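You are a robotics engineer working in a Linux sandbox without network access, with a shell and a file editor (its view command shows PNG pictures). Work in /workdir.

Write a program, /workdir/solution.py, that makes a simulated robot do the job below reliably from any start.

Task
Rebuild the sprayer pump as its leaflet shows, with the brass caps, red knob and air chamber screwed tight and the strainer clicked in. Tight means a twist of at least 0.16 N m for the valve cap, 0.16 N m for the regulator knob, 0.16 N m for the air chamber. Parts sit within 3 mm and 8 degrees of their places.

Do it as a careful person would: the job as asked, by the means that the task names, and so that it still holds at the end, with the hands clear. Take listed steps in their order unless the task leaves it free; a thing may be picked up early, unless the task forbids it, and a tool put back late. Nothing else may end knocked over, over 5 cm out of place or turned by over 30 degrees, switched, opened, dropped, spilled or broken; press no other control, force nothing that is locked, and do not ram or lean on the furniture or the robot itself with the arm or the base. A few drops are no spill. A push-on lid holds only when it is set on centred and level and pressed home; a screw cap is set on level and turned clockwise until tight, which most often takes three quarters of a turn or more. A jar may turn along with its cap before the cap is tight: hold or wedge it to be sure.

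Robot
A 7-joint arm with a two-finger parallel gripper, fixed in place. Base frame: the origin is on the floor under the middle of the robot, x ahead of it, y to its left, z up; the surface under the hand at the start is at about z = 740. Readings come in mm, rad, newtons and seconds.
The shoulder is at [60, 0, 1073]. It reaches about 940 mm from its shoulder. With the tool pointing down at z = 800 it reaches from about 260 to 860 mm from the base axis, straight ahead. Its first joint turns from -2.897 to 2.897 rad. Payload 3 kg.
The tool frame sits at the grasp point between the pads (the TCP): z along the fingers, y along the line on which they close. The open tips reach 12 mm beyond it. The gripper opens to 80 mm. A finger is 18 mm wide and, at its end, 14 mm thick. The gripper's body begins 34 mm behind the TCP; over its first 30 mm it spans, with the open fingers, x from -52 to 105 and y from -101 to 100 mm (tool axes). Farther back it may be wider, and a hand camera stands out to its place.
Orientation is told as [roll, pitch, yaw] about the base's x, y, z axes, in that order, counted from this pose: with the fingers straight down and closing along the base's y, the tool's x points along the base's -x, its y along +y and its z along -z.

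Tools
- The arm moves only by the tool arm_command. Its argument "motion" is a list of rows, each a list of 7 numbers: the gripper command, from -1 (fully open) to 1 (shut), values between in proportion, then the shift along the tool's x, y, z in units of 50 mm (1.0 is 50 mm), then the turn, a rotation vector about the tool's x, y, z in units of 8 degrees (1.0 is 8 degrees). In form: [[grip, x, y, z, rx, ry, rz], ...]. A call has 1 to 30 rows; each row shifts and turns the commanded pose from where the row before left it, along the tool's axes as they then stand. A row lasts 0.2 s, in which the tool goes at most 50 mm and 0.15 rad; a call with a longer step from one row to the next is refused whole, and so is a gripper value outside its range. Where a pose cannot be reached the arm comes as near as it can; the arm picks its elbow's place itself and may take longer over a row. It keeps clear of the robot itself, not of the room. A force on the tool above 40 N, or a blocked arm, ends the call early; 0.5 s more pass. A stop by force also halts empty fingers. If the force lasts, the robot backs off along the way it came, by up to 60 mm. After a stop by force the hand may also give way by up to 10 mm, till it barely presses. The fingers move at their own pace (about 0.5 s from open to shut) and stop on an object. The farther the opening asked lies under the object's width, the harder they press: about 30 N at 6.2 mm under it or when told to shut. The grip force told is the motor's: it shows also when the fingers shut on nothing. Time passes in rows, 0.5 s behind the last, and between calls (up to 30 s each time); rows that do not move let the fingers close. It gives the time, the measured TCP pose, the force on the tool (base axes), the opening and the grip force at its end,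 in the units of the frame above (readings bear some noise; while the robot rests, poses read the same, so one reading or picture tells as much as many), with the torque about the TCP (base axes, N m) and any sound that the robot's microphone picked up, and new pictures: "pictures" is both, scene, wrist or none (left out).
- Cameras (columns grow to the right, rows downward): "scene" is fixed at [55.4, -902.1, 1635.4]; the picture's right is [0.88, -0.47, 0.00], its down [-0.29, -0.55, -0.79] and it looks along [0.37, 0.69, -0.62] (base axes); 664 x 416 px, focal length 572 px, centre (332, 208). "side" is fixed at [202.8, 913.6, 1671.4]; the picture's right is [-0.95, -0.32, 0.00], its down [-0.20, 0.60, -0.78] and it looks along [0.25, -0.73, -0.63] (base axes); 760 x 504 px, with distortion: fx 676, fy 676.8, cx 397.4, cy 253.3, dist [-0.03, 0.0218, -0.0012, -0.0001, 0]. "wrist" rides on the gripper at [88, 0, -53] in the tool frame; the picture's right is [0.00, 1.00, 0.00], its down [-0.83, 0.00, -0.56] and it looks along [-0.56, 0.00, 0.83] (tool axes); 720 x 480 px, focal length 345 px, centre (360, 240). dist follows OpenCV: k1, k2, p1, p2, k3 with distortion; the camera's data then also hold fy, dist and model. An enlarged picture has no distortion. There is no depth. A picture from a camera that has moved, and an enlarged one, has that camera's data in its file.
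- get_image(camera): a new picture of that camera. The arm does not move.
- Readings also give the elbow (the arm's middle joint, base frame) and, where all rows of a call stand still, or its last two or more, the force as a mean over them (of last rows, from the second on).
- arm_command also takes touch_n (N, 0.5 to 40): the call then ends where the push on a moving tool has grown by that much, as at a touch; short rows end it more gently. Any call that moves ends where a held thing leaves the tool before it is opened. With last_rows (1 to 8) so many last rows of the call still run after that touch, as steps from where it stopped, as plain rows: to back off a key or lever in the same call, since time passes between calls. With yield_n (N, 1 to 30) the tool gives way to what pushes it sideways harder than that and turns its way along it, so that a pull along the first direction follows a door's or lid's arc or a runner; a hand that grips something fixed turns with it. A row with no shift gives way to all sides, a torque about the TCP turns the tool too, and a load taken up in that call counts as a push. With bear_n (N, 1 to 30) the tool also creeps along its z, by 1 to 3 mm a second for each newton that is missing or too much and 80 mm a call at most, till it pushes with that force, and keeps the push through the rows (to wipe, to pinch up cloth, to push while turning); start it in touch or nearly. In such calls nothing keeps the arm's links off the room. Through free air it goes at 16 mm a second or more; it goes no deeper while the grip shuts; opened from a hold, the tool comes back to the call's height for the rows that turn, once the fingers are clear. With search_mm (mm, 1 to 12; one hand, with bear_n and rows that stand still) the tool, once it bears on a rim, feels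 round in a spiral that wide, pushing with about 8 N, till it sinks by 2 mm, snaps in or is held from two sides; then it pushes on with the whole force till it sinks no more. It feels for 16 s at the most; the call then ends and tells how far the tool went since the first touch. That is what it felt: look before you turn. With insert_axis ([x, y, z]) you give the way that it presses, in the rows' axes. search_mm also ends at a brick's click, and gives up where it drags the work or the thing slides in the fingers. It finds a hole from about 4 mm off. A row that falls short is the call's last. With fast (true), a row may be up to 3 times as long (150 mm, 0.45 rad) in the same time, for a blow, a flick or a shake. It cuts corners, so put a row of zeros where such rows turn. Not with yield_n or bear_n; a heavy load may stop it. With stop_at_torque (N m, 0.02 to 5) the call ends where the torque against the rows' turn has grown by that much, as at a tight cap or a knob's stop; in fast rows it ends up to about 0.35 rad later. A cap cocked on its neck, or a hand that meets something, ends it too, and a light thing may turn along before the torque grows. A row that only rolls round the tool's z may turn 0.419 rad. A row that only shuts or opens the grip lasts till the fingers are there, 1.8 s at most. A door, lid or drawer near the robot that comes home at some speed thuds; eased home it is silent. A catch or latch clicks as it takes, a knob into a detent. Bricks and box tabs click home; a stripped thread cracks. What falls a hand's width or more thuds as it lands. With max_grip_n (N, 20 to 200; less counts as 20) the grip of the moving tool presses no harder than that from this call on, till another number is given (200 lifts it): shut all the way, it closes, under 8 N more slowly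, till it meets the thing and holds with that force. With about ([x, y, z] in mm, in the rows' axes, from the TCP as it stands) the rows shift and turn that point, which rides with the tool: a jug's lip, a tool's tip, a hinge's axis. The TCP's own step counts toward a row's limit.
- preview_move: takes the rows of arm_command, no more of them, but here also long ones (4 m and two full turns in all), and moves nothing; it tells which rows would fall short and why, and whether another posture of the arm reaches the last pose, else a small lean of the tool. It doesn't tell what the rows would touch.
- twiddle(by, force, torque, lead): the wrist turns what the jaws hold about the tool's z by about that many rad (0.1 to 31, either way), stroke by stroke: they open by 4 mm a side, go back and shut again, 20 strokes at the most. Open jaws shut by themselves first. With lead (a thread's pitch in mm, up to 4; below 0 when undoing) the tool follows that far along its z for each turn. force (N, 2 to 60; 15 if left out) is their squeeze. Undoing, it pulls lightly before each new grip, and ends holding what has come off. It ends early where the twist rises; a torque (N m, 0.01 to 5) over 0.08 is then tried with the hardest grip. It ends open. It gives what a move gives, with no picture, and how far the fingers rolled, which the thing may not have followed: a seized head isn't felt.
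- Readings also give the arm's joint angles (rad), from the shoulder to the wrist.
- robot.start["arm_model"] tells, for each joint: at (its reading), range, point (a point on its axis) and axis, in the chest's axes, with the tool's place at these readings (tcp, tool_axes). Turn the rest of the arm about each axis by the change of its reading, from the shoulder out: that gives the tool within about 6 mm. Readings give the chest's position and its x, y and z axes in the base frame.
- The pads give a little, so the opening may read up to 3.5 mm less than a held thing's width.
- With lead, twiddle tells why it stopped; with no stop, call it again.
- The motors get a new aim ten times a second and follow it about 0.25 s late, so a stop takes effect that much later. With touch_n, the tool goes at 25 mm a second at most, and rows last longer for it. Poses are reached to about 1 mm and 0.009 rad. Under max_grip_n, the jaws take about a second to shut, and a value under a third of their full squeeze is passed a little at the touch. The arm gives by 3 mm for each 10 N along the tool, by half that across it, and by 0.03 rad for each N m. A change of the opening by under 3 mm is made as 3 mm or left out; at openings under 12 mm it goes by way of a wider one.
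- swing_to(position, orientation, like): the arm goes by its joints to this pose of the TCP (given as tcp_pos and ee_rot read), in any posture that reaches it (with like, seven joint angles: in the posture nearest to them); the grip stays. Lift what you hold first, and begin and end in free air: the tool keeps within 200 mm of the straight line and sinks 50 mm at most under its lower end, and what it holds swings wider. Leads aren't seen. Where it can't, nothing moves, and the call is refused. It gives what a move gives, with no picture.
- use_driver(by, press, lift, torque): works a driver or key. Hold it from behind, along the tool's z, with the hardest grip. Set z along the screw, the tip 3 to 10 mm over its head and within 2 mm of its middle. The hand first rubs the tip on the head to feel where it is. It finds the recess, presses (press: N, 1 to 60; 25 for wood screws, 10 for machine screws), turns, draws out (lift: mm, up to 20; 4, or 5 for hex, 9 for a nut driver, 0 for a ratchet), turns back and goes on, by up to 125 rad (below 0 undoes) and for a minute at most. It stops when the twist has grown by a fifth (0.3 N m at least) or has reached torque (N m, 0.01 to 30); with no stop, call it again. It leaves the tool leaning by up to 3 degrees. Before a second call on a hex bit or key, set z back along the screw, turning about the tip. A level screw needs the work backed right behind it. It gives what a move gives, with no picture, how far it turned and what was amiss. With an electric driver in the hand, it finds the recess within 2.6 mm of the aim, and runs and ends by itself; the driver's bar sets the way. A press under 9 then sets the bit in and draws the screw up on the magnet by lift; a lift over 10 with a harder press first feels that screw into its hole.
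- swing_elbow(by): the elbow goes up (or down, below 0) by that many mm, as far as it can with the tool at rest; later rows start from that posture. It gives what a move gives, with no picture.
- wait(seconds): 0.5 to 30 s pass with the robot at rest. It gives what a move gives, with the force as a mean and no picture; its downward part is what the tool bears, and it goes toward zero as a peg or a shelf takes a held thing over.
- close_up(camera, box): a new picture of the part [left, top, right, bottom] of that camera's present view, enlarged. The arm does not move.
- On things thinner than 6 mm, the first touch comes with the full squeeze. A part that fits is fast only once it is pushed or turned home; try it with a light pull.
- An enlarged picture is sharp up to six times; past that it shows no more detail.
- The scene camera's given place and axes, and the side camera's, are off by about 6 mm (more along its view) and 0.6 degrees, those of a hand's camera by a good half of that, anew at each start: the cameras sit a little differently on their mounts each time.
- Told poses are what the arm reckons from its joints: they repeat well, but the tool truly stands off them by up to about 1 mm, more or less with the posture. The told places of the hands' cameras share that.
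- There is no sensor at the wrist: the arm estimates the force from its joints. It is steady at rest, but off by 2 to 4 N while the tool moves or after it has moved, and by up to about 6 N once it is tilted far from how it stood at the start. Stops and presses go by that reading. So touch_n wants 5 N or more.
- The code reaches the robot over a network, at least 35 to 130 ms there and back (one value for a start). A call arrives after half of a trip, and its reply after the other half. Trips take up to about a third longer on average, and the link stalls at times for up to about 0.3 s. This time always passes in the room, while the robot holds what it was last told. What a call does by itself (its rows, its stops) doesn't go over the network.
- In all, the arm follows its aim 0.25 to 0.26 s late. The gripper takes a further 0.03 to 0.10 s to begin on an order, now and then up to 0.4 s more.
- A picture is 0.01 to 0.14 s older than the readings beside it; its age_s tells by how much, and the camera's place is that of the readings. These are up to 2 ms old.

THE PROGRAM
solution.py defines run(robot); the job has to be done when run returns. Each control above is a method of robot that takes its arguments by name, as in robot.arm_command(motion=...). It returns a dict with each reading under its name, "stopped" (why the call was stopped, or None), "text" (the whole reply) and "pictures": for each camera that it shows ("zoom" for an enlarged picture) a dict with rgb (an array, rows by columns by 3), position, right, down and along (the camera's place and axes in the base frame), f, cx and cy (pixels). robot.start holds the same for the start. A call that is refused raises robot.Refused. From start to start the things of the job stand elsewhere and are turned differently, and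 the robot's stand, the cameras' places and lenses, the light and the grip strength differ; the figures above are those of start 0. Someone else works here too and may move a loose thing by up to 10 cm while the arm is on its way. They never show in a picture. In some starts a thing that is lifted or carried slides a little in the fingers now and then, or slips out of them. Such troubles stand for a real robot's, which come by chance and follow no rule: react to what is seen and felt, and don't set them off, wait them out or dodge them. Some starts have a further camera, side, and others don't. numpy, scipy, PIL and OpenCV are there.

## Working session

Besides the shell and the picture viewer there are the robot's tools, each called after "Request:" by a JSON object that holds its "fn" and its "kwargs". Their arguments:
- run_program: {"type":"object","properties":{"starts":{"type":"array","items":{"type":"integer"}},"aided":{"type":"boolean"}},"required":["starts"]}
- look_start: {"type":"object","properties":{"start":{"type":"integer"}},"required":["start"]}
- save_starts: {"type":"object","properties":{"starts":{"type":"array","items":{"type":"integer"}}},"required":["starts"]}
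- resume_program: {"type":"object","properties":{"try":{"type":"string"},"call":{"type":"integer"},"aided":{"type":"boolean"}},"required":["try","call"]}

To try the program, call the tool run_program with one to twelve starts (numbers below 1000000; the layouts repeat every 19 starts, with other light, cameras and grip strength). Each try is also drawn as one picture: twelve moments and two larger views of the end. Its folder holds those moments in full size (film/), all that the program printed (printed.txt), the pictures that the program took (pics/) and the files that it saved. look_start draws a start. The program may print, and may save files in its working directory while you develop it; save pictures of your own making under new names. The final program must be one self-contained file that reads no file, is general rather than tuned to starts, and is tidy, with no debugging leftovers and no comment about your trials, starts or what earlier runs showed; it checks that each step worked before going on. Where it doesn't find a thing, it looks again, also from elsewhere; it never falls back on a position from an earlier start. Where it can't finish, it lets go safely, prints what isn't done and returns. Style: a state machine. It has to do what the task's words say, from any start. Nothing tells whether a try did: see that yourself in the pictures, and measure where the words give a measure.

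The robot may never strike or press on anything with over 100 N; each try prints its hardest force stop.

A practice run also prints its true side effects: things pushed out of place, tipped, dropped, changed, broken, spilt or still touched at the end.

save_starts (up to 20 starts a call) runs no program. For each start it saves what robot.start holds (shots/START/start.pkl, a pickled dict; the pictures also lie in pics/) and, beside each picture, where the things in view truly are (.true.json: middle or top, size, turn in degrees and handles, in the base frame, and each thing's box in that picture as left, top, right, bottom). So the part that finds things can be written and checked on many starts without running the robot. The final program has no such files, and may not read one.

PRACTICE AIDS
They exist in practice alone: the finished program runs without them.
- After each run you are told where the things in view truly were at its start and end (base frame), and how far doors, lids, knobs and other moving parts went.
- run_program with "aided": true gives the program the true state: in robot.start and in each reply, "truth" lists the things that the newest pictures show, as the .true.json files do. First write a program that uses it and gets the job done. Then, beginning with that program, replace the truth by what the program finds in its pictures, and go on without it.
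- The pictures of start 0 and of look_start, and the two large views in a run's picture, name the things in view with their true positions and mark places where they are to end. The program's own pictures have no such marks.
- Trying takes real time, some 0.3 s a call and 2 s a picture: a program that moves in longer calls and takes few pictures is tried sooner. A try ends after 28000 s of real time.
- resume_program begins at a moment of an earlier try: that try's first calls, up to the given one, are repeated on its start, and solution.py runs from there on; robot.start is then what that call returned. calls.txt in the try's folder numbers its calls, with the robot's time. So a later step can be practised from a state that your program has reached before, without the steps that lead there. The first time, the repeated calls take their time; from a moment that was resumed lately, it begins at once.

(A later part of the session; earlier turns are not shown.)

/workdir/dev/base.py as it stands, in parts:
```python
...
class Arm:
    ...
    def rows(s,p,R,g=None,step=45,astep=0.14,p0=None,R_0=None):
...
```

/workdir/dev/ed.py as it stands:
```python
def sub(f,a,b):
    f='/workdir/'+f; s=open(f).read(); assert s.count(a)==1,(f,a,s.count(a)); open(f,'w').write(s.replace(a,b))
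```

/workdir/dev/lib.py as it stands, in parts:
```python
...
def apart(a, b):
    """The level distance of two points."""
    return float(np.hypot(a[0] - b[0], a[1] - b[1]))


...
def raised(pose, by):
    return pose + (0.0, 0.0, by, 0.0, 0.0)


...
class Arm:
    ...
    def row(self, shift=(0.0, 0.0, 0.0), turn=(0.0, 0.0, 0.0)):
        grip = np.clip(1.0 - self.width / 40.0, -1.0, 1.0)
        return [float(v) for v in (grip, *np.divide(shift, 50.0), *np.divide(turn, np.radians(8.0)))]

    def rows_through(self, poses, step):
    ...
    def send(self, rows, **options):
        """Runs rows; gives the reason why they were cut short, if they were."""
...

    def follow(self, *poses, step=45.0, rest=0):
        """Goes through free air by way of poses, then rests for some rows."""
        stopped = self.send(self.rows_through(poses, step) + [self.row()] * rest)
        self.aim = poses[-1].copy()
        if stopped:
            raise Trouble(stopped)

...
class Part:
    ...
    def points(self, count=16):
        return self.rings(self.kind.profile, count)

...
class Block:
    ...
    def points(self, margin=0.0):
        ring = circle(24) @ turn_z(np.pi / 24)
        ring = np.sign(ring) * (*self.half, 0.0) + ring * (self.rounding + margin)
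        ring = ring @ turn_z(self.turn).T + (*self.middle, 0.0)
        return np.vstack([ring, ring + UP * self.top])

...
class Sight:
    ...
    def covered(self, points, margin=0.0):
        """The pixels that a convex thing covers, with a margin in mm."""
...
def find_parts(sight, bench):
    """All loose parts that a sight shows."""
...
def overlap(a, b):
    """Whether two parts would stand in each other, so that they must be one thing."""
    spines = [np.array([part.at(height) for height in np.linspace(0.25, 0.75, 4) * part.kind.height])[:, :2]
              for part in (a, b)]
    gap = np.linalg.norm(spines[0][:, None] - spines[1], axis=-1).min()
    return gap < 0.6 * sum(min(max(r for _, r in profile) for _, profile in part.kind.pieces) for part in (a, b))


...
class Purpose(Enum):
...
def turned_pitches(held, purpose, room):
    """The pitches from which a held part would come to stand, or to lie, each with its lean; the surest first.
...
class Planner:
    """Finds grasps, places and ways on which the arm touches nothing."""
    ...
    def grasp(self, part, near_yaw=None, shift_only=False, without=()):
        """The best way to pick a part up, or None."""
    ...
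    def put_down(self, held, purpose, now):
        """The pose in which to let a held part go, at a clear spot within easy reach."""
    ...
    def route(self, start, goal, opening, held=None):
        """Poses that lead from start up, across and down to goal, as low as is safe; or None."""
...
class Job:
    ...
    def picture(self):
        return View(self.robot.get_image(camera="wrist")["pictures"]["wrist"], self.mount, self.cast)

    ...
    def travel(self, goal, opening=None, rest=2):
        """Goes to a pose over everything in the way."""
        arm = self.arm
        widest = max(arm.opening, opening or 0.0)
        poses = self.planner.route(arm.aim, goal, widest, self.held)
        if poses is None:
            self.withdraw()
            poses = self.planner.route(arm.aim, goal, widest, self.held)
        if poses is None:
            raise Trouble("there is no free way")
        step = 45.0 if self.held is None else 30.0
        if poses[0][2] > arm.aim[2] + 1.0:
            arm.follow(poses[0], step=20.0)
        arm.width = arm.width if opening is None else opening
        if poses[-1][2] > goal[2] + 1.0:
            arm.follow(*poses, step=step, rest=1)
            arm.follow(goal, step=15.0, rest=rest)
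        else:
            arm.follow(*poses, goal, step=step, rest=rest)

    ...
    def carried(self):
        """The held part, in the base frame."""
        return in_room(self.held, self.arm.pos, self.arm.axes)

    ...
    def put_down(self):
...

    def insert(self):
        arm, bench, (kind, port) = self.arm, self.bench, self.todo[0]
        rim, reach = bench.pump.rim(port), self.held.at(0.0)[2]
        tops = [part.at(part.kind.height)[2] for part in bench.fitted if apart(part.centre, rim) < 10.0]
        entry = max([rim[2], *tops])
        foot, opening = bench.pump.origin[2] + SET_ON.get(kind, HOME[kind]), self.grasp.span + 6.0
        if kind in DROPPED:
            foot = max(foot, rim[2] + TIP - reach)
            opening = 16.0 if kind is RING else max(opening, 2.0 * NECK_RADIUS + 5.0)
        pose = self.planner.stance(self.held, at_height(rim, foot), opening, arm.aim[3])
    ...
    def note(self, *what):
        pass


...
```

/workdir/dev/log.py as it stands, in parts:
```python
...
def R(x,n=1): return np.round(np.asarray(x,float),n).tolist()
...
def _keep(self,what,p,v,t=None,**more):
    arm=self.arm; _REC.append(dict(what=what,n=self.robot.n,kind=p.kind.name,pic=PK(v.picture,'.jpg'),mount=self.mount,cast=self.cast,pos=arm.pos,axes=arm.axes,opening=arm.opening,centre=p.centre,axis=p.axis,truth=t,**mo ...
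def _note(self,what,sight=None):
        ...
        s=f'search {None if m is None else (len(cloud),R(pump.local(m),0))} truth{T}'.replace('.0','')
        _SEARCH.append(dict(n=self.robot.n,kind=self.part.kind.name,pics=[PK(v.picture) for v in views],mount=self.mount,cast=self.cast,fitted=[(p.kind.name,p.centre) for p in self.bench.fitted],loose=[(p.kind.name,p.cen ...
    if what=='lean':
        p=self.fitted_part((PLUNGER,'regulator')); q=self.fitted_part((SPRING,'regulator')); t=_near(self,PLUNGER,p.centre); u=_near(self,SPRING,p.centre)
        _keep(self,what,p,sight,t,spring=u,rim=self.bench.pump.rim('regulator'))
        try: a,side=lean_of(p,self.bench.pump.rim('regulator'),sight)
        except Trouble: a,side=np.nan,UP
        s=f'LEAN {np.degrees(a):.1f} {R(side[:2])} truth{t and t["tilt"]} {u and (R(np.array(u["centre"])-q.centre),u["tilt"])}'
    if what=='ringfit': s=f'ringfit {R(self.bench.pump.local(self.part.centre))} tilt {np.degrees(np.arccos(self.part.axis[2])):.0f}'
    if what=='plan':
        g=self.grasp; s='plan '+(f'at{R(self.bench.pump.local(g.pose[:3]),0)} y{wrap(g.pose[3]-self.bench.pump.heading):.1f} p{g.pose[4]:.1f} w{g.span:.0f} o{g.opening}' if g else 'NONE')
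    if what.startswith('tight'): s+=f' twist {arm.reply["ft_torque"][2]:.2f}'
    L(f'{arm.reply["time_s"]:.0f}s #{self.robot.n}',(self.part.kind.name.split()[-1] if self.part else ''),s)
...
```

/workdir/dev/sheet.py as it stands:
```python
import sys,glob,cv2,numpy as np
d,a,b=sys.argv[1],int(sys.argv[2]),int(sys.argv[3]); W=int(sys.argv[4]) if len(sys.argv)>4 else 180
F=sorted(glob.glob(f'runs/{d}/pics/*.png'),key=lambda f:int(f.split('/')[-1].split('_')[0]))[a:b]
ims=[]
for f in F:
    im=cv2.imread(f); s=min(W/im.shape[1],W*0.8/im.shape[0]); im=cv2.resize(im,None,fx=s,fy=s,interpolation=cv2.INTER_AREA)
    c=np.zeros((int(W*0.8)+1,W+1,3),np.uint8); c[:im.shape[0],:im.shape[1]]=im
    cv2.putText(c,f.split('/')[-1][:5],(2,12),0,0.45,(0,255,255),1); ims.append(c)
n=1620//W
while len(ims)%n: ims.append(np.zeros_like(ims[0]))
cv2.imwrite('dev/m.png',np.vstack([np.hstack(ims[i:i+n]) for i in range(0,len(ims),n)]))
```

View /workdir/dev/m.png

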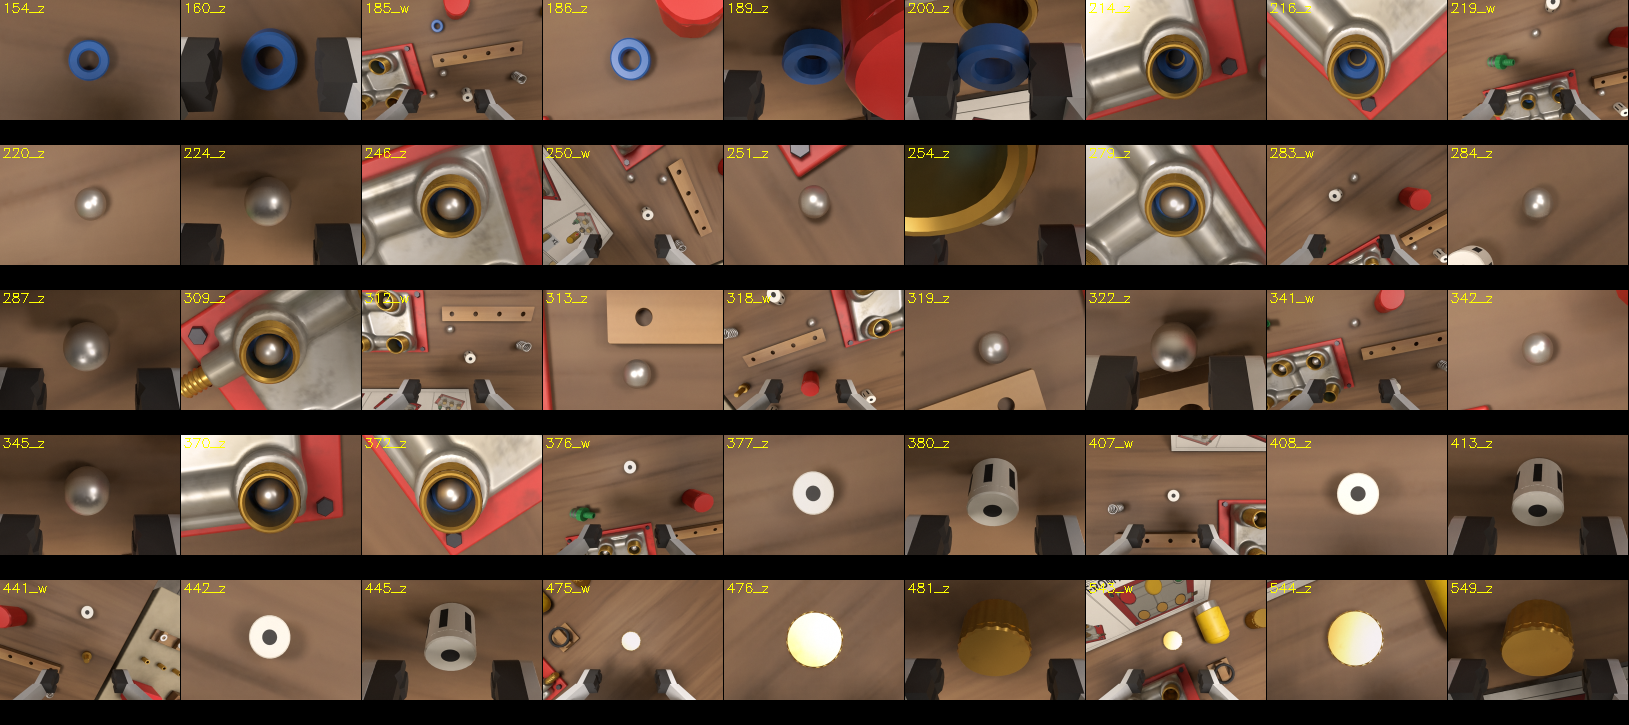

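```bash
cd /workdir && python dev/sheet.py 070_start130 30 75; sed -n 150,190p runs/070_start125/calls.txt | tr '\n' '|'; cat src/60_plan.py | sed -n 1,260p
```

```text
150 252.6 s arm_command|151 254.6 s arm_command|152 255.6 s arm_command|153 256.5 s arm_command|154 258.8 s arm_command|155 262.9 s arm_command|156 264.9 s swing_to|157 264.9 s get_image|158 265.7 s close_up|159 267.9 s arm_command|160 269.7 s arm_command|161 269.8 s close_up|162 271.2 s arm_command|163 272.1 s arm_command|164 273.1 s arm_command|165 274.1 s arm_command|166 275.1 s arm_command|167 276.3 s arm_command|168 277.3 s arm_command|169 278.4 s arm_command|170 280.8 s arm_command|171 280.9 s close_up|172 282.3 s arm_command|173 283.3 s arm_command|174 284.3 s arm_command|175 285.2 s arm_command|176 286.3 s arm_command|177 288.1 s arm_command|178 289.1 s arm_command|179 289.9 s arm_command|180 290.9 s arm_command|181 291.8 s arm_command|182 293.5 s arm_command|183 295.5 s arm_command|184 295.5 s close_up|185 298.9 s arm_command|186 298.9 s close_up|187 304.5 s arm_command|188 305.7 s arm_command|189 305.8 s get_image|190 306.6 s close_up|
# ------------------------------------------------------------------------------------ planning

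# How each kind is held to be fitted: the height of the fingertips over its foot, and its width there.
FIT_HOLD = {SEAT: (4.5, 22.0), BALL: (4.0, 16.0), CAGE: (15.5, 22.0), CAP: (6.0, 36.8), PLUNGER: (14.0, 11.8),
            SPRING: (8.0, 20.6), KNOB: (16.0, 37.0), STRAINER: (33.5, 13.0), RING: (6.0, 7.0), CHAMBER: (38.0, 43.8)}
RING_WALL = 16.3        # the ring is pinched by its wall, this far from its middle
# The stretch of each kind, along its axis, by which it is moved about the table.
WAIST = {SEAT: (0.5, 8.5), BALL: (5.5, 10.5), CAGE: (1.0, 21.0), CAP: (1.0, 21.0), PLUNGER: (0.5, 10.0),
         SPRING: (1.0, 21.0), KNOB: (2.0, 38.0), STRAINER: (22.0, 31.0), RING: (0.0, 4.0), CHAMBER: (2.0, 58.0)}
# How far each kind may lean when it is let go and still come to stand, or to lie.
STANDS_FROM = {SEAT: 0.8, CAGE: 0.45, CAP: 0.6, PLUNGER: 0.6, SPRING: 0.45, KNOB: 0.35, STRAINER: 0.08, CHAMBER: 0.08}
LIES_FROM = {CAGE: 0.45, CAP: 0.3, KNOB: 0.45}
MARGINS = (7.0, 4.5, 2.5, 1.0)
PITCHES = np.arange(-5, 12) * 0.1
PAD_SPOTS = np.array([(0.0, 0.0, 1.0), (0.0, 0.0, 7.0), (-5.0, 0.0, 8.5), (3.0, 0.0, 9.5), (6.0, 0.0, 9.5)])
HAND_BODY = np.vstack([lattice((-32.0, -102.0, -100.0), (32.0, 102.0, -34.0), 13.0),
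                       lattice((-25.0, -32.0, -40.0), (25.0, 25.0, 4.0), 12.0) @ CAMERA_AXES.T + CAMERA_AT,
                       lattice((32.0, -15.0, -110.0), (80.0, 15.0, -68.0), 15.0),
                       lattice((-52.0, -40.0, -110.0), (-32.0, 40.0, -44.0), 13.0)])


@lru_cache(maxsize=64)
def hand_points(opening):
    """Points all over the hand, in the tool's frame."""
    finger = np.vstack([lattice((-9.0, 0.0, -5.0), (9.0, 14.0, TIP), 4.7)] + [
        lattice((-10.0, 0.0, z), (10.0, 14.0 + (-5.0 - z) * 0.68, z), 6.0) for z in (-11.0, -18.0, -26.0)])
    finger = finger + (0.0, opening / 2, 0.0)
    return np.vstack([finger, finger * (1.0, -1.0, 1.0), HAND_BODY])


def placed(points, pose):
    return pose[:3] + points @ tool_axes(*pose[3:]).T


def lowest_tip(pitch):
    """How far the fingertips reach below the TCP."""
    return TIP * np.cos(pitch) + 9.0 * abs(np.sin(pitch))


def in_hand(part, pos, axes):
    """A part's place in the tool's frame."""
    return replace(part, centre=(part.centre - pos) @ axes, axis=part.axis @ axes)


def in_room(held, pos, axes):
    return replace(held, centre=pos + axes @ held.centre, axis=axes @ held.axis)


def yaws_round(point, step=np.radians(10.0)):
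    """All yaws, the most comfortable at a point first."""
    turns = np.arange(-np.pi, np.pi, step) + YAW_MIDDLE
    return bearing(point) + turns[np.argsort(abs(turns))]


def yaw_at(point, yaw):
    """The same yaw, counted so that the last joint gets to it at a point."""
    middle = bearing(point) + YAW_MIDDLE
    return middle + wrap(yaw - middle)


class Purpose(Enum):
    FIT = auto()        # the part goes straight to the pump
    STAND = auto()      # it is stood up on the table
    LAY = auto()        # it is upside down, and is laid on its side to be stood up next
    SHIFT = auto()      # it is put where it is easier to get at


@lru_cache(maxsize=None)
def hand_depth(pitch):
    """How far the hand's body reaches below the TCP."""
    return -np.min(HAND_BODY @ tool_axes(0.0, pitch)[2])


def resting_height(held, pitch):
    """The height of the TCP over the table at which a held part, or else the fingertips, all but touch it."""
    return max(0.3 - in_room(held, np.zeros(3), tool_axes(0.0, pitch)).bottom, 1.5 + lowest_tip(pitch))


def turned_pitches(held, purpose, room):
    """The pitches from which a held part would come to stand, or to lie, each with its lean; the surest first.

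    They leave so much room under the hand's body.
    """
    exact, leeway, drop = np.arctan2(held.axis[0], -held.axis[2]), STANDS_FROM[held.kind], 0.0
    if purpose is Purpose.LAY:
        exact, leeway, drop = exact - np.copysign(np.pi / 2, exact), LIES_FROM[held.kind], 6.0
    for lean in np.arange(0.0, leeway + 0.01, 0.04):
        pitch = exact - np.sign(exact) * lean
        if -0.7 < pitch < 1.25 and hand_depth(round(pitch, 2)) + room < resting_height(held, pitch) + drop:
            yield pitch, lean


@dataclass
class Grasp:
    purpose: Purpose
    pose: np.ndarray
    span: float         # the part's width between the pads
    merit: float
    opening: float      # between the fingers as they go down round the part


class Planner:
    """Finds grasps, places and ways on which the arm touches nothing."""

    def __init__(self, kinematics, bench):
        self.kinematics, self.bench = kinematics, bench
        self.thorough = False       # whether to search finely, and to make do with hardly any room

    def terrains(self, blocks):
        return {margin: Terrain(self.bench.pump, blocks, margin) for margin in MARGINS + (0.1,) * self.thorough}

    def reaches(self, pose, terrain):
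        """The joint angles for a pose, if there are any that keep the wrist and forearm clear."""
        joints = self.kinematics.solve(pose)
        return joints if joints is not None and terrain.shortfall(self.kinematics.links(joints)) <= 0 else None

    def best(self, grasps, terrains, accept=lambda grasp: True):
        """The best of some grasps, by merit and by the room round the open fingers."""
        rated = []
        for grasp in grasps:
            if self.kinematics.out_of_range(grasp.pose):
                continue
            fitting = []
            for margin, terrain in reversed(terrains.items()):
                opening = min(round(grasp.opening + 2.0 * np.clip(margin + 1.5, 2.0, 6.0)), 80)
                if terrain.shortfall(placed(hand_points(opening), grasp.pose)) > 0:
                    break
                fitting = [replace(grasp, merit=grasp.merit + 3.0 * np.log(margin), opening=opening)]
            rated += fitting
        for grasp in sorted(rated, key=lambda g: -g.merit)[:250]:
            if (self.reaches(grasp.pose, terrains[MARGINS[1]]) is not None and self.kinematics.rises_from(grasp.pose)
                    and accept(grasp)):
                return grasp
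        return None

    def grasp(self, part, near_yaw=None, shift_only=False, without=()):
        """The best way to pick a part up, or None."""
        terrains = self.terrains(self.bench.blocks([part, *without]))

        def comfort(yaw):
            return -0.4 * abs(yaw - bearing(part.centre)) + (near_yaw is not None and abs(yaw - near_yaw) < 0.12)

        grasp = None
        if part.kind is RING or (part.upright and not shift_only):
            purpose = Purpose.SHIFT if shift_only else Purpose.FIT
            grasp = self.best(self.from_above(part, purpose, comfort), terrains,
                              lambda g: self.kinematics.reaches_past(g.pose, 10.0))
        elif not shift_only:
            grasp = self.best(self.turning(part, comfort), terrains)
        return grasp or self.best(self.slanted(part, Purpose.SHIFT, comfort) + self.endwise(part, comfort), terrains)

    def blockers(self, part):
        """The loose parts that must go before a part can be picked up, the nearest first."""
        others = [other for other in self.bench.loose if other is not part]
        others.sort(key=lambda other: apart(other.centre, part.centre))
        for other in others[:5]:
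            if self.grasp(part, without=[other]) is not None:
                return [other]
        grasp = self.grasp(part, without=others)
        if grasp is None:
            return []
        points = np.vstack([placed(hand_points(grasp.opening), grasp.pose),
                            self.kinematics.links(self.kinematics.solve(grasp.pose))])
        return [other for other in others
                if Terrain(self.bench.pump, self.bench.blocks_of(other), MARGINS[1]).shortfall(points) > 0]

    def from_above(self, part, purpose, comfort):
        """Grasps with the fingers straight down, as a part is held to be fitted."""
        tips, span = FIT_HOLD[part.kind]
        pos = part.at(max(tips, self.bench.pump.origin[2] + 1.3 - part.bottom) + TIP)
        return [Grasp(purpose, make_pose(pos + tool_axes(yaw)[:, 1] * aside, yaw), span, comfort(yaw), span)
                for yaw in yaws_round(pos) for aside in ((RING_WALL, -RING_WALL) if part.kind is RING else (0.0,))]

    def slanted(self, part, purpose, comfort):
        """Grasps at any slant that take a part by its waist. To shift a lying one, they may be a little askew."""
        (low, high), span = WAIST[part.kind], 2.0 * part.kind.radius
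        waist = np.array([part.at(height) for height in np.linspace(low, high, 29)])
        spots = waist[[14, 22] if high - low < 30.0 else [3, 11, 17, 22, 27]]
        if part.lying:
            skews = (0.0, -0.2, 0.2, -0.4, 0.4) if purpose is Purpose.SHIFT else (0.0,)
            along = np.arctan2(part.axis[1], part.axis[0])
            yaws = [(yaw_at(part.centre, along + turn + skew), abs(skew)) for turn in (0.0, np.pi) for skew in skews]
        else:
            yaws = [(yaw, 0.0) for yaw in yaws_round(part.centre, np.radians(3.0 if self.thorough else 10.0))]
        floor, points, grasps = part.bottom, part.points(), []
        for (yaw, skew), pitch in product(yaws, PITCHES):
            axes, room = tool_axes(yaw, pitch), span / np.cos(skew) + 18.0 * np.tan(skew)
            if self.kinematics.out_of_range(make_pose(part.centre - 15.0 * axes[:, 2], yaw, pitch)):
                continue
            merit = comfort(yaw) - 5.0 * skew - max(2.0 * pitch, -6.0 * pitch) * (purpose is Purpose.SHIFT)
            for spot, on_pad in product(spots, PAD_SPOTS * (np.copysign(1.0, pitch), 1.0, 1.0)):
                pos = spot - axes @ on_pad
                pos[2] = max(pos[2], floor + 2.0 + lowest_tip(pitch))
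                x, _, z = ((waist - pos) @ axes).T
                covered = np.mean((abs(x) < 8.5) & (z > -5.0) & (z < TIP - 1.0)) * (high - low)
                if covered >= 3.5 and np.min((points - pos) @ axes[:, 2]) > -30.0:
                    hold = 0.3 * min(covered, 12.0) - 0.06 * on_pad[2] - 0.05 * apart(spot, part.centre)
                    grasps.append(Grasp(purpose, make_pose(pos, yaw, pitch), span, merit + hold, room))
        return grasps

    def endwise(self, part, comfort):
        """Grasps that take a lying part by its ends. The pads sit off its axis, to bear on a hollow foot's wall."""
        yaws = [yaw_at(part.centre, np.arctan2(part.axis[1], part.axis[0]) + turn) for turn in (-np.pi / 2, np.pi / 2)]
        return [Grasp(Purpose.SHIFT, make_pose(part.centre - tool_axes(yaw, pitch) @ (-4.0, 0.0, 8.0), yaw, pitch),
                      part.kind.height, comfort(yaw) - 4.0 - 2.0 * abs(pitch), part.kind.height)
                for yaw, pitch in product(yaws, PITCHES) if part.lying]

    def at_port(self, part, side=np.zeros(3)):
        """The best grasp on a part that stands or leans on its port; with a finger on a certain side, if given."""
        def comfort(yaw):
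            return 30.0 * abs(tool_axes(yaw)[:, 1] @ side) - 0.4 * abs(yaw - bearing(part.centre))

        grasps = self.from_above(part, Purpose.SHIFT, comfort)
        grasps += [replace(grasp, merit=grasp.merit + 8.0, opening=grasp.opening + 14.0) for grasp in grasps]
        return self.best(grasps, self.terrains(self.bench.blocks()))

    def fishing(self, cloud, holds, tried):
        """The best grasp by one of some holds on a cloud of points: a deep one, at a yaw not yet tried."""
        terrains, grasps = self.terrains(self.bench.blocks()), []
        for hold, pitch in product(holds, PITCHES[:-2]):
            axes, repeats = tool_axes(hold.yaw, pitch), sum(abs(np.sin(hold.yaw - old)) < 0.35 for old in tried)
            comfort = hold.merit - 0.4 * abs(hold.yaw - bearing(hold.point)) - 3.0 * abs(pitch) - 4.0 * repeats
            for aside, depth in product((0.0, -3.0, 3.0, -7.0, 7.0), (-1.5, 0.5, 4.0, 8.0, 13.0)):
                pose = make_pose(hold.point + axes @ (aside, 0.0, depth - TIP), hold.yaw, pitch)
                x, y, z = ((cloud - pose[:3]) @ axes).T
                under_fingers = np.mean((abs(x) < 9.5) & (abs(abs(y) - hold.width / 2 - 9.0) < 7.0) & (z < TIP + 2.0))
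                merit = comfort + 5.0 * np.log(depth + 2.5) - 0.4 * abs(aside) - 300.0 * under_fingers
                grasps.append(Grasp(Purpose.SHIFT, pose, hold.least, merit, hold.width))

        def can_shut(grasp):
            points = np.vstack([hand_points(round(width)) for width in (grasp.span, (grasp.span + grasp.opening) / 2)])
            return terrains[min(terrains)].shortfall(placed(points, grasp.pose)) <= 0

        return self.best(grasps, terrains, can_shut)

    def dragging(self, part, goal):
        """The best way to set the shut fingertips on the top of a part, to draw it towards a goal."""
        top = part.at(part.kind.height + 2.0) + UP * TIP
        way, yaw = unit(at_height(goal - top, 0.0)), yaw_at(top, self.bench.pump.heading)
        return self.best([Grasp(Purpose.SHIFT, make_pose(top + way * ahead, yaw), 0.0, -ahead, 0.0)
                          for ahead in np.arange(2.0, 13.0, 2.0)], self.terrains(self.bench.blocks()))

    def shoving(self, side):
        """The best way to set the shut fingertips over the pump's cross pipe, to push along the deck to one side."""
        pump = self.bench.pump
        pos = pump.place((0.0, -12.0 * side, PIPE_TOP + 1.5 + TIP))
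        return self.best([Grasp(Purpose.SHIFT, make_pose(pos, yaw_at(pos, pump.heading + turn)), 0.0, -abs(turn), 0.0)
                          for turn in (0.0, -0.3, 0.3, np.pi)], self.terrains(self.bench.blocks()))

    def turning(self, part, comfort):
        """Grasps from which a lying part can be stood up, or one that is upside down be laid on its side."""
        grasps = []
        for grasp in self.slanted(part, Purpose.LAY if part.inverted else Purpose.STAND, comfort):
            held = in_hand(part, grasp.pose[:3], tool_axes(*grasp.pose[3:]))
            for _, lean in islice(turned_pitches(held, grasp.purpose, 3.5), 1):
                grasps.append(replace(grasp, merit=grasp.merit - 3.0 * lean))
        return grasps

    def put_down(self, held, purpose, now):
```

View /workdir/dev/m.png

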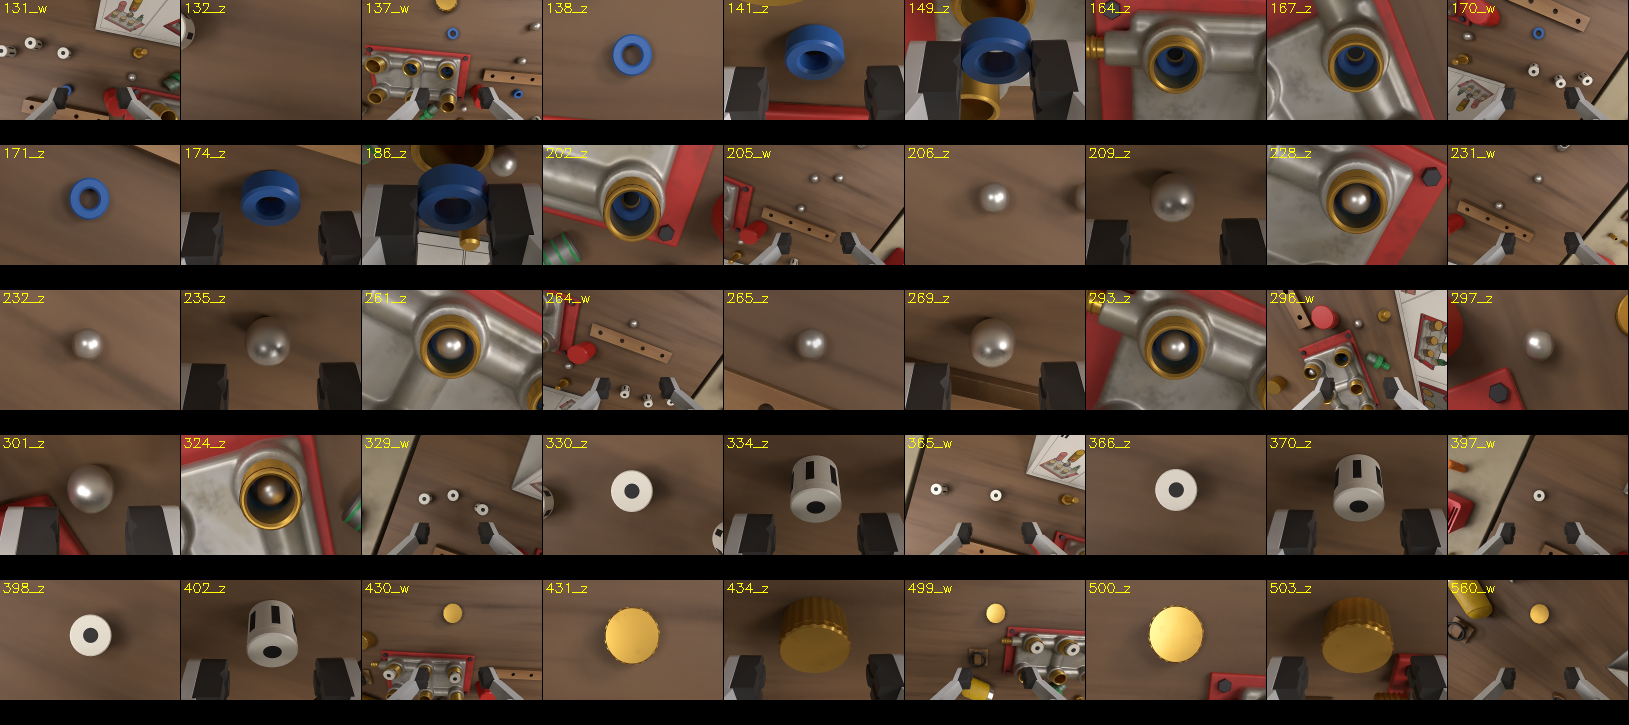

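```bash
cd /workdir && sed -n 260,370p src/60_plan.py; sed -n 186,232p runs/070_start125/calls.txt | tr '\n' '|'; python - <<'E'
import cv2,numpy as np,glob
d='runs/070_start125/'
A=[cv2.resize(cv2.imread(d+f),(720,480)) for f in ('film/02_104s.png','film/03_185s.png','film/04_293s.png','pics/185_wrist.png')]
cv2.imwrite('dev/m.png',np.vstack([np.hstack(A[:2]),np.hstack(A[2:])]))
E
```

```text
    def put_down(self, held, purpose, now):
        """The pose in which to let a held part go, at a clear spot within easy reach."""
        pump = self.bench.pump
        room, clear = self.bench.terrain(32.0), self.bench.terrain(5.0)
        spots = [pump.place((x, y, 0.0)) for x in np.arange(-310.0, 0.0, 25.0) for y in np.arange(-380.0, 381.0, 25.0)]
        spots = [spot for spot in spots if 430.0 < np.hypot(*spot[:2]) < 690.0
                 and room.shortfall(spot + UP * 33.0 + np.vstack([circle(12) * held.kind.radius, np.zeros(3)])) <= 0]
        spots.sort(key=lambda spot: apart(spot, now) + 0.7 * apart(spot, pump.origin))
        pitches = [now[4]] if purpose is Purpose.SHIFT else [pitch for pitch, _ in turned_pitches(held, purpose, 2.0)]
        points, dead_ends = hand_points(round(2.0 * held.kind.radius + 14.0)), 0
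        for pitch, spot in product(pitches, spots[:60]):
            height = resting_height(held, pitch)
            if purpose is Purpose.LAY:
                height = max(height, hand_depth(round(pitch, 2)) + 2.0)
            easiest = bearing(spot) + now[3] - bearing(now)
            for yaw in sorted(yaws_round(spot, np.radians(20.0)), key=lambda y: abs(y - easiest)):
                pose = make_pose(at_height(spot - tool_axes(yaw, pitch) @ held.centre, spot[2] + height), yaw, pitch)
                if (self.kinematics.out_of_range(pose) or clear.shortfall(placed(points, pose)) > 0
                        or self.reaches(pose, clear) is None):
                    continue
                part = self.come_to_rest(in_room(held, pose[:3], tool_axes(yaw, pitch)), purpose)
                if dead_ends < 40 and not self.leads_on(part):
                    dead_ends += 1
                elif self.route(now, pose, 2.0 * held.kind.radius, held):
                    return pose
        raise Trouble("there is no room to put the part down")

    def leads_on(self, part):
        """Whether a part that is put down can be taken for its next handling."""
        if part.upright:
            return True
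        return self.best(self.turning(part, lambda yaw: 0.0), self.terrains(self.bench.blocks())) is not None

    def come_to_rest(self, part, purpose):
        stands = purpose is Purpose.STAND or part.kind is RING
        axis = UP if stands else part.laid() if purpose is Purpose.LAY else part.axis
        return replace(Part.resting(part.kind, part.centre, axis, self.bench.pump.origin[2]), trust=1.0)

    def stance(self, held, foot, opening, near_yaw):
        """The best upright pose that brings a held part's foot to a place on the pump, with room to let it go."""
        blocks = [block for block in self.bench.blocks() if apart(block.middle, self.bench.pump.local(foot)) > 5.0]
        stances = [Grasp(Purpose.FIT, make_pose(foot - tool_axes(yaw) @ held.at(0.0), yaw), opening,
                         -0.4 * abs(yaw - near_yaw) - 0.3 * abs(yaw - bearing(foot)), opening - 5.0)
                   for yaw in yaws_round(foot)]
        stance = self.best(stances, self.terrains(blocks))
        if stance is None:
            raise Trouble("there is no room for the hand at the port")
        return stance.pose

    def look_pose(self, spot, yaw, opening, height, off):
        """A pose from which the hand camera looks down on a spot, from as near as it can to a level offset."""
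        back = -level(bearing(spot))
        stances = [(yaw, 0.3), (yaw, 0.6), (bearing(spot), 0.3), (bearing(spot) + np.pi, 0.6), (bearing(spot), 0.0)]
        for aside, rise, (yaw, pitch) in product((0.0, 45.0, 90.0, 140.0), (0.0, 50.0, 100.0), stances):
            eye = spot + off + back * aside + UP * (height + rise)
            pose = camera_pose(eye, yaw, pitch)
            x, y, z = (spot - eye) @ tool_axes(yaw, pitch) @ CAMERA_AXES
            if abs(x) < 0.6 * z and -0.42 * z < y < 0.05 * z and self.can_look_from(pose, opening):
                return pose
        raise Trouble("there is no place to look from")

    def can_look_from(self, pose, opening):
        """Whether the arm can hold a pose with ease, and clear of everything."""
        if self.kinematics.out_of_range(pose + (*level(bearing(pose)) * 12.0, 0.0, 0.0)):
            return False
        terrain = self.bench.airway()
        return (terrain.shortfall(placed(hand_points(round(opening)), pose)) <= 0
                and self.reaches(pose, terrain) is not None)

    def route(self, start, goal, opening, held=None):
        """Poses that lead from start up, across and down to goal, as low as is safe; or None."""
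        terrain = self.bench.airway()
        points = hand_points(round(opening))
        points = points if held is None else np.vstack([points, held.points()])

        def eased(pose):
            radius = np.hypot(*pose[:2])
            return pose + (*level(bearing(pose)) * (np.clip(radius, 450.0, 600.0) - radius), 0.0, 0.0)

        def upright(pose):
            return make_pose(eased(pose)[:3], pose[3])

        best = None
        for via in ([], [eased(start)], [eased(goal)], [eased(start), eased(goal)],
                    [upright(start), upright(goal)], [eased(start), upright(start), upright(goal), eased(goal)]):
            poses = self.skim([start, *via, goal], points, terrain)
            if poses is not None:
                rise = max(pose[2] for pose in poses) - max(start[2], goal[2], poses[0][2], poses[-1][2])
                if best is None or rise < best[0]:
                    best = (rise, poses)
                if rise < 70.0:
                    break
        return None if best is None else best[1]

    def skim(self, waypoints, points, terrain):
        """Poses along waypoints, each raised till it clears the terrain; None if one is out of reach."""
        poses = [waypoints[0]]
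        for a, b in zip(waypoints, waypoints[1:]):
            count = int(np.ceil(max(apart(a, b) / 14.0, np.hypot(*(b - a)[3:]) / 0.066, 1.0)))
            poses += [a + (b - a) * (i + 1) / count for i in range(count)]
        poses = np.array(poses)
        joints, needs = self.kinematics.solve(poses[0]), []
        for pose, turn in zip(poses, np.gradient(poses[:, 3] - bearing(poses.T))):
            pose = raised(pose, max(terrain.shortfall(placed(points, pose)), 0.0))
            joints = self.kinematics.solve(pose, joints)
            if joints is None or (joints[5] < 0.25 and abs(pose[4]) > 0.05 and abs(turn) > 0.015):
                return None             # a slanted tool that turns on a straight wrist would flip it
            needs.append(pose[2] + max(terrain.shortfall(self.kinematics.links(joints)), 0.0))
        steps = abs(np.subtract.outer(np.arange(len(poses)), np.arange(len(poses))))
        poses[:, 2] = np.max(np.array(needs) - 9.0 * np.maximum(steps - 2, 0), axis=1)
        return [*poses[:-1:2], poses[-1]]
186 298.9 s close_up|187 304.5 s arm_command|188 305.7 s arm_command|189 305.8 s get_image|190 306.6 s close_up|191 309.1 s arm_command|192 310.9 s arm_command|193 311.0 s close_up|194 312.5 s arm_command|195 313.5 s arm_command|196 314.5 s arm_command|197 316.2 s arm_command|198 317.2 s arm_command|199 318.4 s arm_command|200 320.6 s arm_command|201 321.7 s arm_command|202 322.7 s arm_command|203 323.7 s arm_command|204 324.7 s arm_command|205 325.7 s arm_command|206 326.9 s arm_command|207 328.5 s arm_command|208 329.5 s arm_command|209 330.3 s arm_command|210 331.3 s arm_command|211 332.5 s arm_command|212 334.9 s arm_command|213 337.4 s arm_command|214 337.5 s close_up|215 343.1 s arm_command|216 344.3 s arm_command|217 344.4 s get_image|218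 344.9 s close_up|219 347.1 s arm_command|220 348.9 s arm_command|221 349.0 s close_up|222 350.6 s arm_command|223 351.5 s arm_command|224 352.5 s arm_command|225 353.5 s arm_command|226 354.5 s arm_command|227 355.5 s arm_command|228 357.2 s arm_command|229 358.2 s arm_command|230 359.6 s arm_command|231 361.9 s arm_command|232 363.1 s arm_command|
```

View /workdir/dev/m.png

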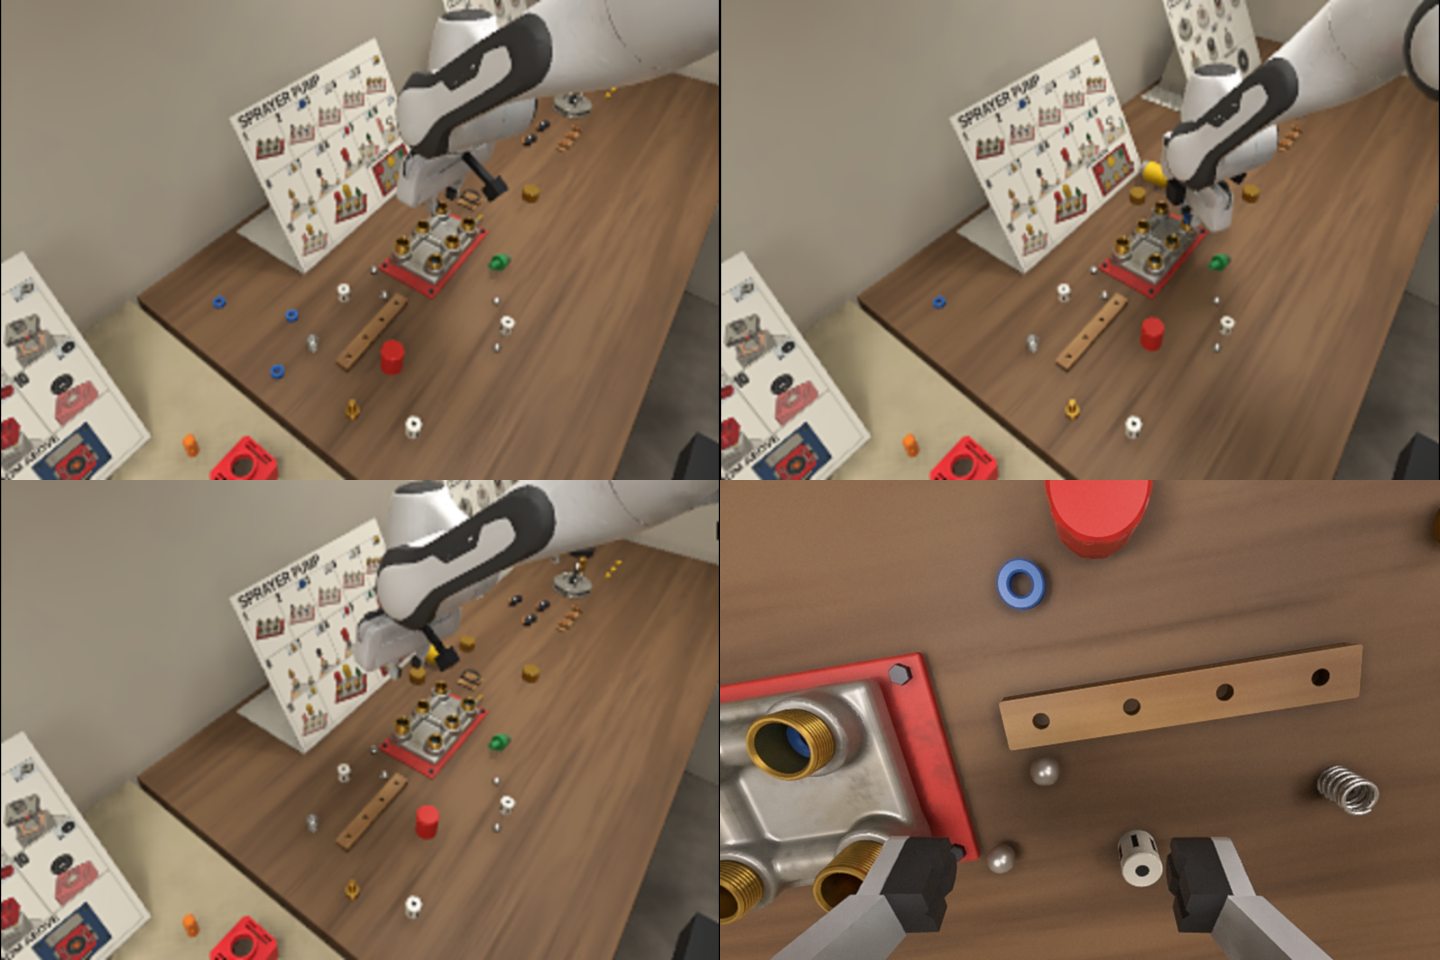

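```bash
cd /workdir && python - <<'E'
import sys; sys.path.insert(0,'dev')
from ed import sub
sub('src/20_arm.py','''    def follow(self, *poses, step=45.0, rest=0):
        """Goes through free air by way of poses, then rests for some rows."""
        stopped = self.send(self.rows_through(poses, step) + [self.row()] * rest)
''','''    def follow(self, *poses, step=45.0, rest=0, **options):
        """Goes through free air by way of poses, then rests for some rows."""
        stopped = self.send(self.rows_through(poses, step) + [self.row()] * rest, **options)
''')
sub('src/70_job.py','''        """Goes to a pose over everything in the way."""''','''        """Goes to a pose over everything in the way, and comes down to it gently."""''')
sub('src/70_job.py','''            arm.follow(goal, step=15.0, rest=rest)
''','''            arm.follow(goal, step=5.0, rest=rest, touch_n=14.0)
''')
sub('src/70_job.py','''        arm = self.arm
        pose = self.planner.put_down(self.held, self.grasp.purpose, arm.aim)
        self.travel(raised(pose, 10.0))
''','''        arm, pose = self.arm, self.free_place()
        self.travel(raised(pose, 10.0))
''')
sub('src/70_job.py','''    def insert(self):
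''','''    def free_place(self):
        """The pose in which to put the held part down, after a look at what may have been moved there meanwhile."""
        arm, bench, start = self.arm, self.bench, self.arm.aim.copy()
        self.travel(raised(self.planner.put_down(self.held, self.grasp, start), 90.0))
        sight = bench.sight(self.picture(), arm.opening)
        sight.hidden |= sight.covered(self.carried().points(), 6.0)
        near = [part for part in find_parts(sight, bench) if part.match > 0.4 and apart(part.centre, arm.pos) < 160.0]
        self.note("near", (sight, near))
        return Planner(self.kinematics, replace(bench, loose=bench.loose + near)).put_down(self.held, self.grasp, start)

    def insert(self):
''')
sub('src/60_plan.py','''    def put_down(self, held, purpose, now):
        """The pose in which to let a held part go, at a clear spot within easy reach."""
        pump = self.bench.pump
''','''    def put_down(self, held, grasp, now):
        """The pose in which to let a held part go, at another spot that is clear and within easy reach."""
        pump, purpose = self.bench.pump, grasp.purpose
''')
sub('src/60_plan.py','''        spots = [spot for spot in spots if 430.0 < np.hypot(*spot[:2]) < 690.0
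''','''        spots = [spot for spot in spots if 430.0 < np.hypot(*spot[:2]) < 690.0 and apart(spot, now) > 40.0
''')
sub('src/60_plan.py','''        pitches = [now[4]] if purpose is Purpose.SHIFT else [pitch for pitch, _ in turned_pitches(held, purpose, 2.0)]
''','''        pitches = [(grasp.pose[4], 0.0)] if purpose is Purpose.SHIFT else turned_pitches(held, purpose, 2.0)
''')
sub('src/60_plan.py','''        for pitch, spot in product(pitches, spots[:60]):''','''        for (pitch, _), spot in product(pitches, spots[:60]):''')
sub('src/60_plan.py','''                elif self.route(now, pose, 2.0 * held.kind.radius, held):''','''                elif all(self.route(now, raised(pose, by), 2.0 * held.kind.radius, held) for by in (90.0, 0.0)):''')
sub('dev/log.py',"    if what=='ringfit':","""    if what=='near':
        S,near=sight; _keep(self,what,self.carried(),S.view)
        s=f'near p{arm.aim[4]:.1f} '+' '.join(f'{p.kind.name.split()[-1]}{R(p.centre[:2]-arm.pos[:2],0)}m{p.match:.2f}{"" if any(overlap(p,q) for q in self.bench.loose) else "NEW"}' for p in near)
    if what=='ringfit':""")
E
./build.sh dev/log.py; awk 'length>120' dev/lib.py; grep -n "put_down(" dev/*.py | grep -v -E "lib.py|solution_" | cut -c1-160; cat dev/t42.py; cat src/30_view.py
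```

```text
dev/ends.py:16:            job.part=replace(p,axis=-p.axis); bench.swap([p],[job.part]); job.come_over(); job.straddle(); job.lift(); job.put_down()
dev/sq.py:11:        job.come_over(); job.straddle(); job.lift(); job.put_down()
dev/t10.py:13:                try: q=PL.put_down(held,g.purpose,raised(g.pose,20)); r=f'{q[3]-bearing(q):.1f}/{q[4]:.2f}/h{q[2]-740:.0f}'
dev/t13.py:26:                try: PL.put_down(held,g.purpose,raised(g.pose,20))
dev/t18.py:7:        pose=PL.put_down(held,g.purpose,raised(g.pose,20)); q=in_room(held,pose[:3],tool_axes(*pose[3:]))
dev/t42.py:30:        try: pose=PL.put_down(held,g.purpose,now)
# whole handling chain, offline, for parts that lie anywhere on the table
import sys; sys.path.insert(0,'/workdir/dev')
from t13 import *
def chain(B,K,p,step):
    PL=Planner(K,B); pump=B.pump; log=[]
    now=camera_pose(pump.place((-200.,20,380)),pump.heading,0.38)
    for n in range(5):
        g=PL.grasp(p)
        if g is None:
            PL.thorough=True; g=PL.grasp(p)
        if g is None: return log+['NOGRASP']
        log.append(f'{g.purpose.name[:2]}{g.pose[3]-bearing(p.centre):.1f}/{g.pose[4]:.1f}')
        try: look=PL.look_pose(p.centre,g.pose[3],60.0,180.0,np.zeros(3))
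        except Trouble: return log+['NOLOOK']
        easy=make_pose(level(bearing(look)) * 500.0 + UP * (TABLE_Z + 260.0), bearing(look))
        if not PL.route(now,look,60) and not PL.route(easy,look,60): return log+['NOWAY-look']
        clear = B.terrain(4.0).shortfall(placed(hand_points(g.opening), g.pose))
        over=raised(g.pose,max(clear, p.points()[:, 2].max() - g.pose[2] + TIP + 6.0))
        if not PL.route(look,over,60):
            log.append('(withdraw)')
            if not PL.route(easy,over,60): return log+['NOWAY-over']
        if any(K.solve(raised(g.pose,h)) is None for h in (30,60,90,120)): log.append('(norise)')
        held=in_hand(p,g.pose[:3],tool_axes(*g.pose[3:])); B.swap([p]); now=raised(g.pose,12)
        if g.purpose is Purpose.FIT:
            rim=pump.rim(step[1])
            try: pose=PL.stance(held,rim,g.span+6,now[3])
            except Trouble: return log+['NOSTANCE']
            if not PL.route(now,raised(pose,20),g.span,held): return log+['NOWAY-port']
            return log
        try: pose=PL.put_down(held,g.purpose,now)
        except Trouble: return log+['NOROOM']
        p=PL.come_to_rest(in_room(held,pose[:3],tool_axes(*pose[3:])),g.purpose); B.swap([],[p]); now=raised(pose,40)
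    return log+['LOOP']
if __name__=='__main__':
    seed,count,zone=int(sys.argv[1]),int(sys.argv[2]),sys.argv[3]; rng=np.random.default_rng(seed); bad=0
    for i in range(count):
        s=int(rng.integers(19)); B,K=load(s); n=int(rng.integers(len(STEPS))); kind=STEPS[n][0]
        for k,port in STEPS[:n]:
            st=B.stock(k); B.swap(st[:1]); B.fitted.append(Part.resting(k,B.pump.rim(port),UP,B.pump.origin[2]+HOME[k]))
        B.swap(B.stock(kind)[:1])
        T=B.terrain(kind.height/2+4 if kind.height>2*kind.radius else kind.radius+4)
        while True:
            loc=np.array([rng.uniform(-400,-250),rng.uniform(-250,250),0]) if zone=='near' else np.array([rng.uniform(-400,150),rng.uniform(-520,430),0])
            c=B.pump.place(loc)
            if T.shortfall(c[None]+UP*2)<=0: break
        modes=['up']+(['lie','lie'] if kind not in (SEAT,BALL,RING) else [])+(['inv'] if kind in LIES_FROM else [])
        if kind in (STRAINER,CHAMBER): modes=['lie']
        mode=modes[int(rng.integers(len(modes)))]
        axis=UP if mode=='up' else -UP if mode=='inv' else level(rng.uniform(0,6.28))
        p=Part.resting(kind,c,axis,B.pump.origin[2])
        if mode=='lie': p=Part.resting(kind,c,p.laid(),B.pump.origin[2])
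        p=replace(p,trust=1.0); B.swap([],[p])
        log=chain(B,K,p,STEPS[n]); fail=log[-1][:2] in('NO','LO'); bad+=fail
        if fail or any(t[0]=='(' for t in log): print(s,kind.name.split()[-1],mode,loc[:2].round(),f'r{np.hypot(*c[:2]):.0f}',' '.join(log),flush=True)
    print('bad',bad,'of',count)

# ------------------------------------------------------------------------------------ pictures

WOOD_TINT = np.array([0.24, -0.29])     # log(red / green), log(blue / green) of the table's top


class View:
    """A picture with its camera. mount is the camera's shift and turn from its told pose."""

    def __init__(self, picture, mount=np.zeros(6), cast=np.zeros(2)):
        self.picture, self.cast = picture, cast
        self.rgb = np.asarray(picture["rgb"], np.float32)
        self.height, self.width = self.rgb.shape[:2]
        self.f, self.centre = picture["f"], np.array([picture["cx"], picture["cy"]]) - 0.5
        u, _, vt = np.linalg.svd(np.column_stack([picture[key] for key in ("right", "down", "along")]))
        self.told = u @ vt
        self.remount(mount)

    def remount(self, mount):
        self.eye = self.picture["position"] + self.told @ mount[:3]
        self.axes = self.told @ Rotation.from_rotvec(mount[3:]).as_matrix()

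    def project(self, points):
        seen = (points - self.eye) @ self.axes
        return self.centre + self.f * seen[..., :2] / np.maximum(seen[..., 2:], 1.0)

    def rays(self, pixels):
        flat = (np.asarray(pixels, float) - self.centre) / self.f
        return np.concatenate([flat, np.ones_like(flat[..., :1])], axis=-1) @ self.axes.T

    def on_plane(self, pixels, z):
        rays = self.rays(pixels)
        return self.eye + rays * (z - self.eye[2]) / np.minimum(rays[..., 2:], -1e-3)

    def grid(self):
        return np.stack(np.meshgrid(np.arange(self.width), np.arange(self.height)), axis=-1)

    def scale(self, point):
        """Pixels to the millimetre at a point."""
        return self.f / max((point - self.eye) @ self.axes[:, 2], 1.0)

    def shows(self, pixels, margin=2.0):
        return np.all((pixels > margin) & (pixels < np.array([self.width, self.height]) - 1 - margin), axis=-1)

    def tints(self, blur=0.8):
        """Redness, blueness (both without the camera's cast) and brightness of each pixel."""
        logs = np.log(cv2.GaussianBlur(self.rgb, (0, 0), blur) + 8.0)
        return logs[..., 0] - logs[..., 1] - self.cast[0], logs[..., 2] - logs[..., 1] - self.cast[1], logs[..., 1]

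    def colour_cast(self):
        red, blue, _ = self.tints()
        wood = (abs(red - WOOD_TINT[0]) < 0.13) & (abs(blue - WOOD_TINT[1]) < 0.18)
        return self.cast + [np.median(red[wood]), np.median(blue[wood])] - WOOD_TINT


def sample(image, pixels):
    return map_coordinates(image, [pixels[..., 1], pixels[..., 0]], order=1, mode="nearest")


def outward(ring):
    """The outward normals of a closed, convex line of pixels."""
    tangents = np.roll(ring, -1, axis=0) - np.roll(ring, 1, axis=0)
    normals = unit(np.column_stack([tangents[:, 1], -tangents[:, 0]]) + 1e-9)
    return normals * np.sign(np.sum((ring - ring.mean(axis=0)) * normals))


def probe(image, pixels, normals, reach, blur, ridge=False):
    """Finds the steepest rise, or the brightest ridge, within reach along each normal.

    Gives the pixels found and their strength, which is 0 where there is no peak within reach.
    """
    step, pad = 0.25, int(12 * blur)
    offsets = np.arange(-int(reach / step) - pad, int(reach / step) + pad + 1) * step
    profiles = sample(image, pixels[:, None] + normals[:, None] * offsets[:, None])
    response = gaussian_filter1d(profiles, blur / step, axis=1, order=1) * blur / step
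    if ridge:
        response = -np.gradient(response, axis=1) * blur / step
    response = response[:, pad:-pad]
    best = response.argmax(axis=1)
    strength = response.max(axis=1) * ((best > 0) & (best < response.shape[1] - 1))
    return pixels + normals * offsets[pad:-pad][best][:, None], strength
```

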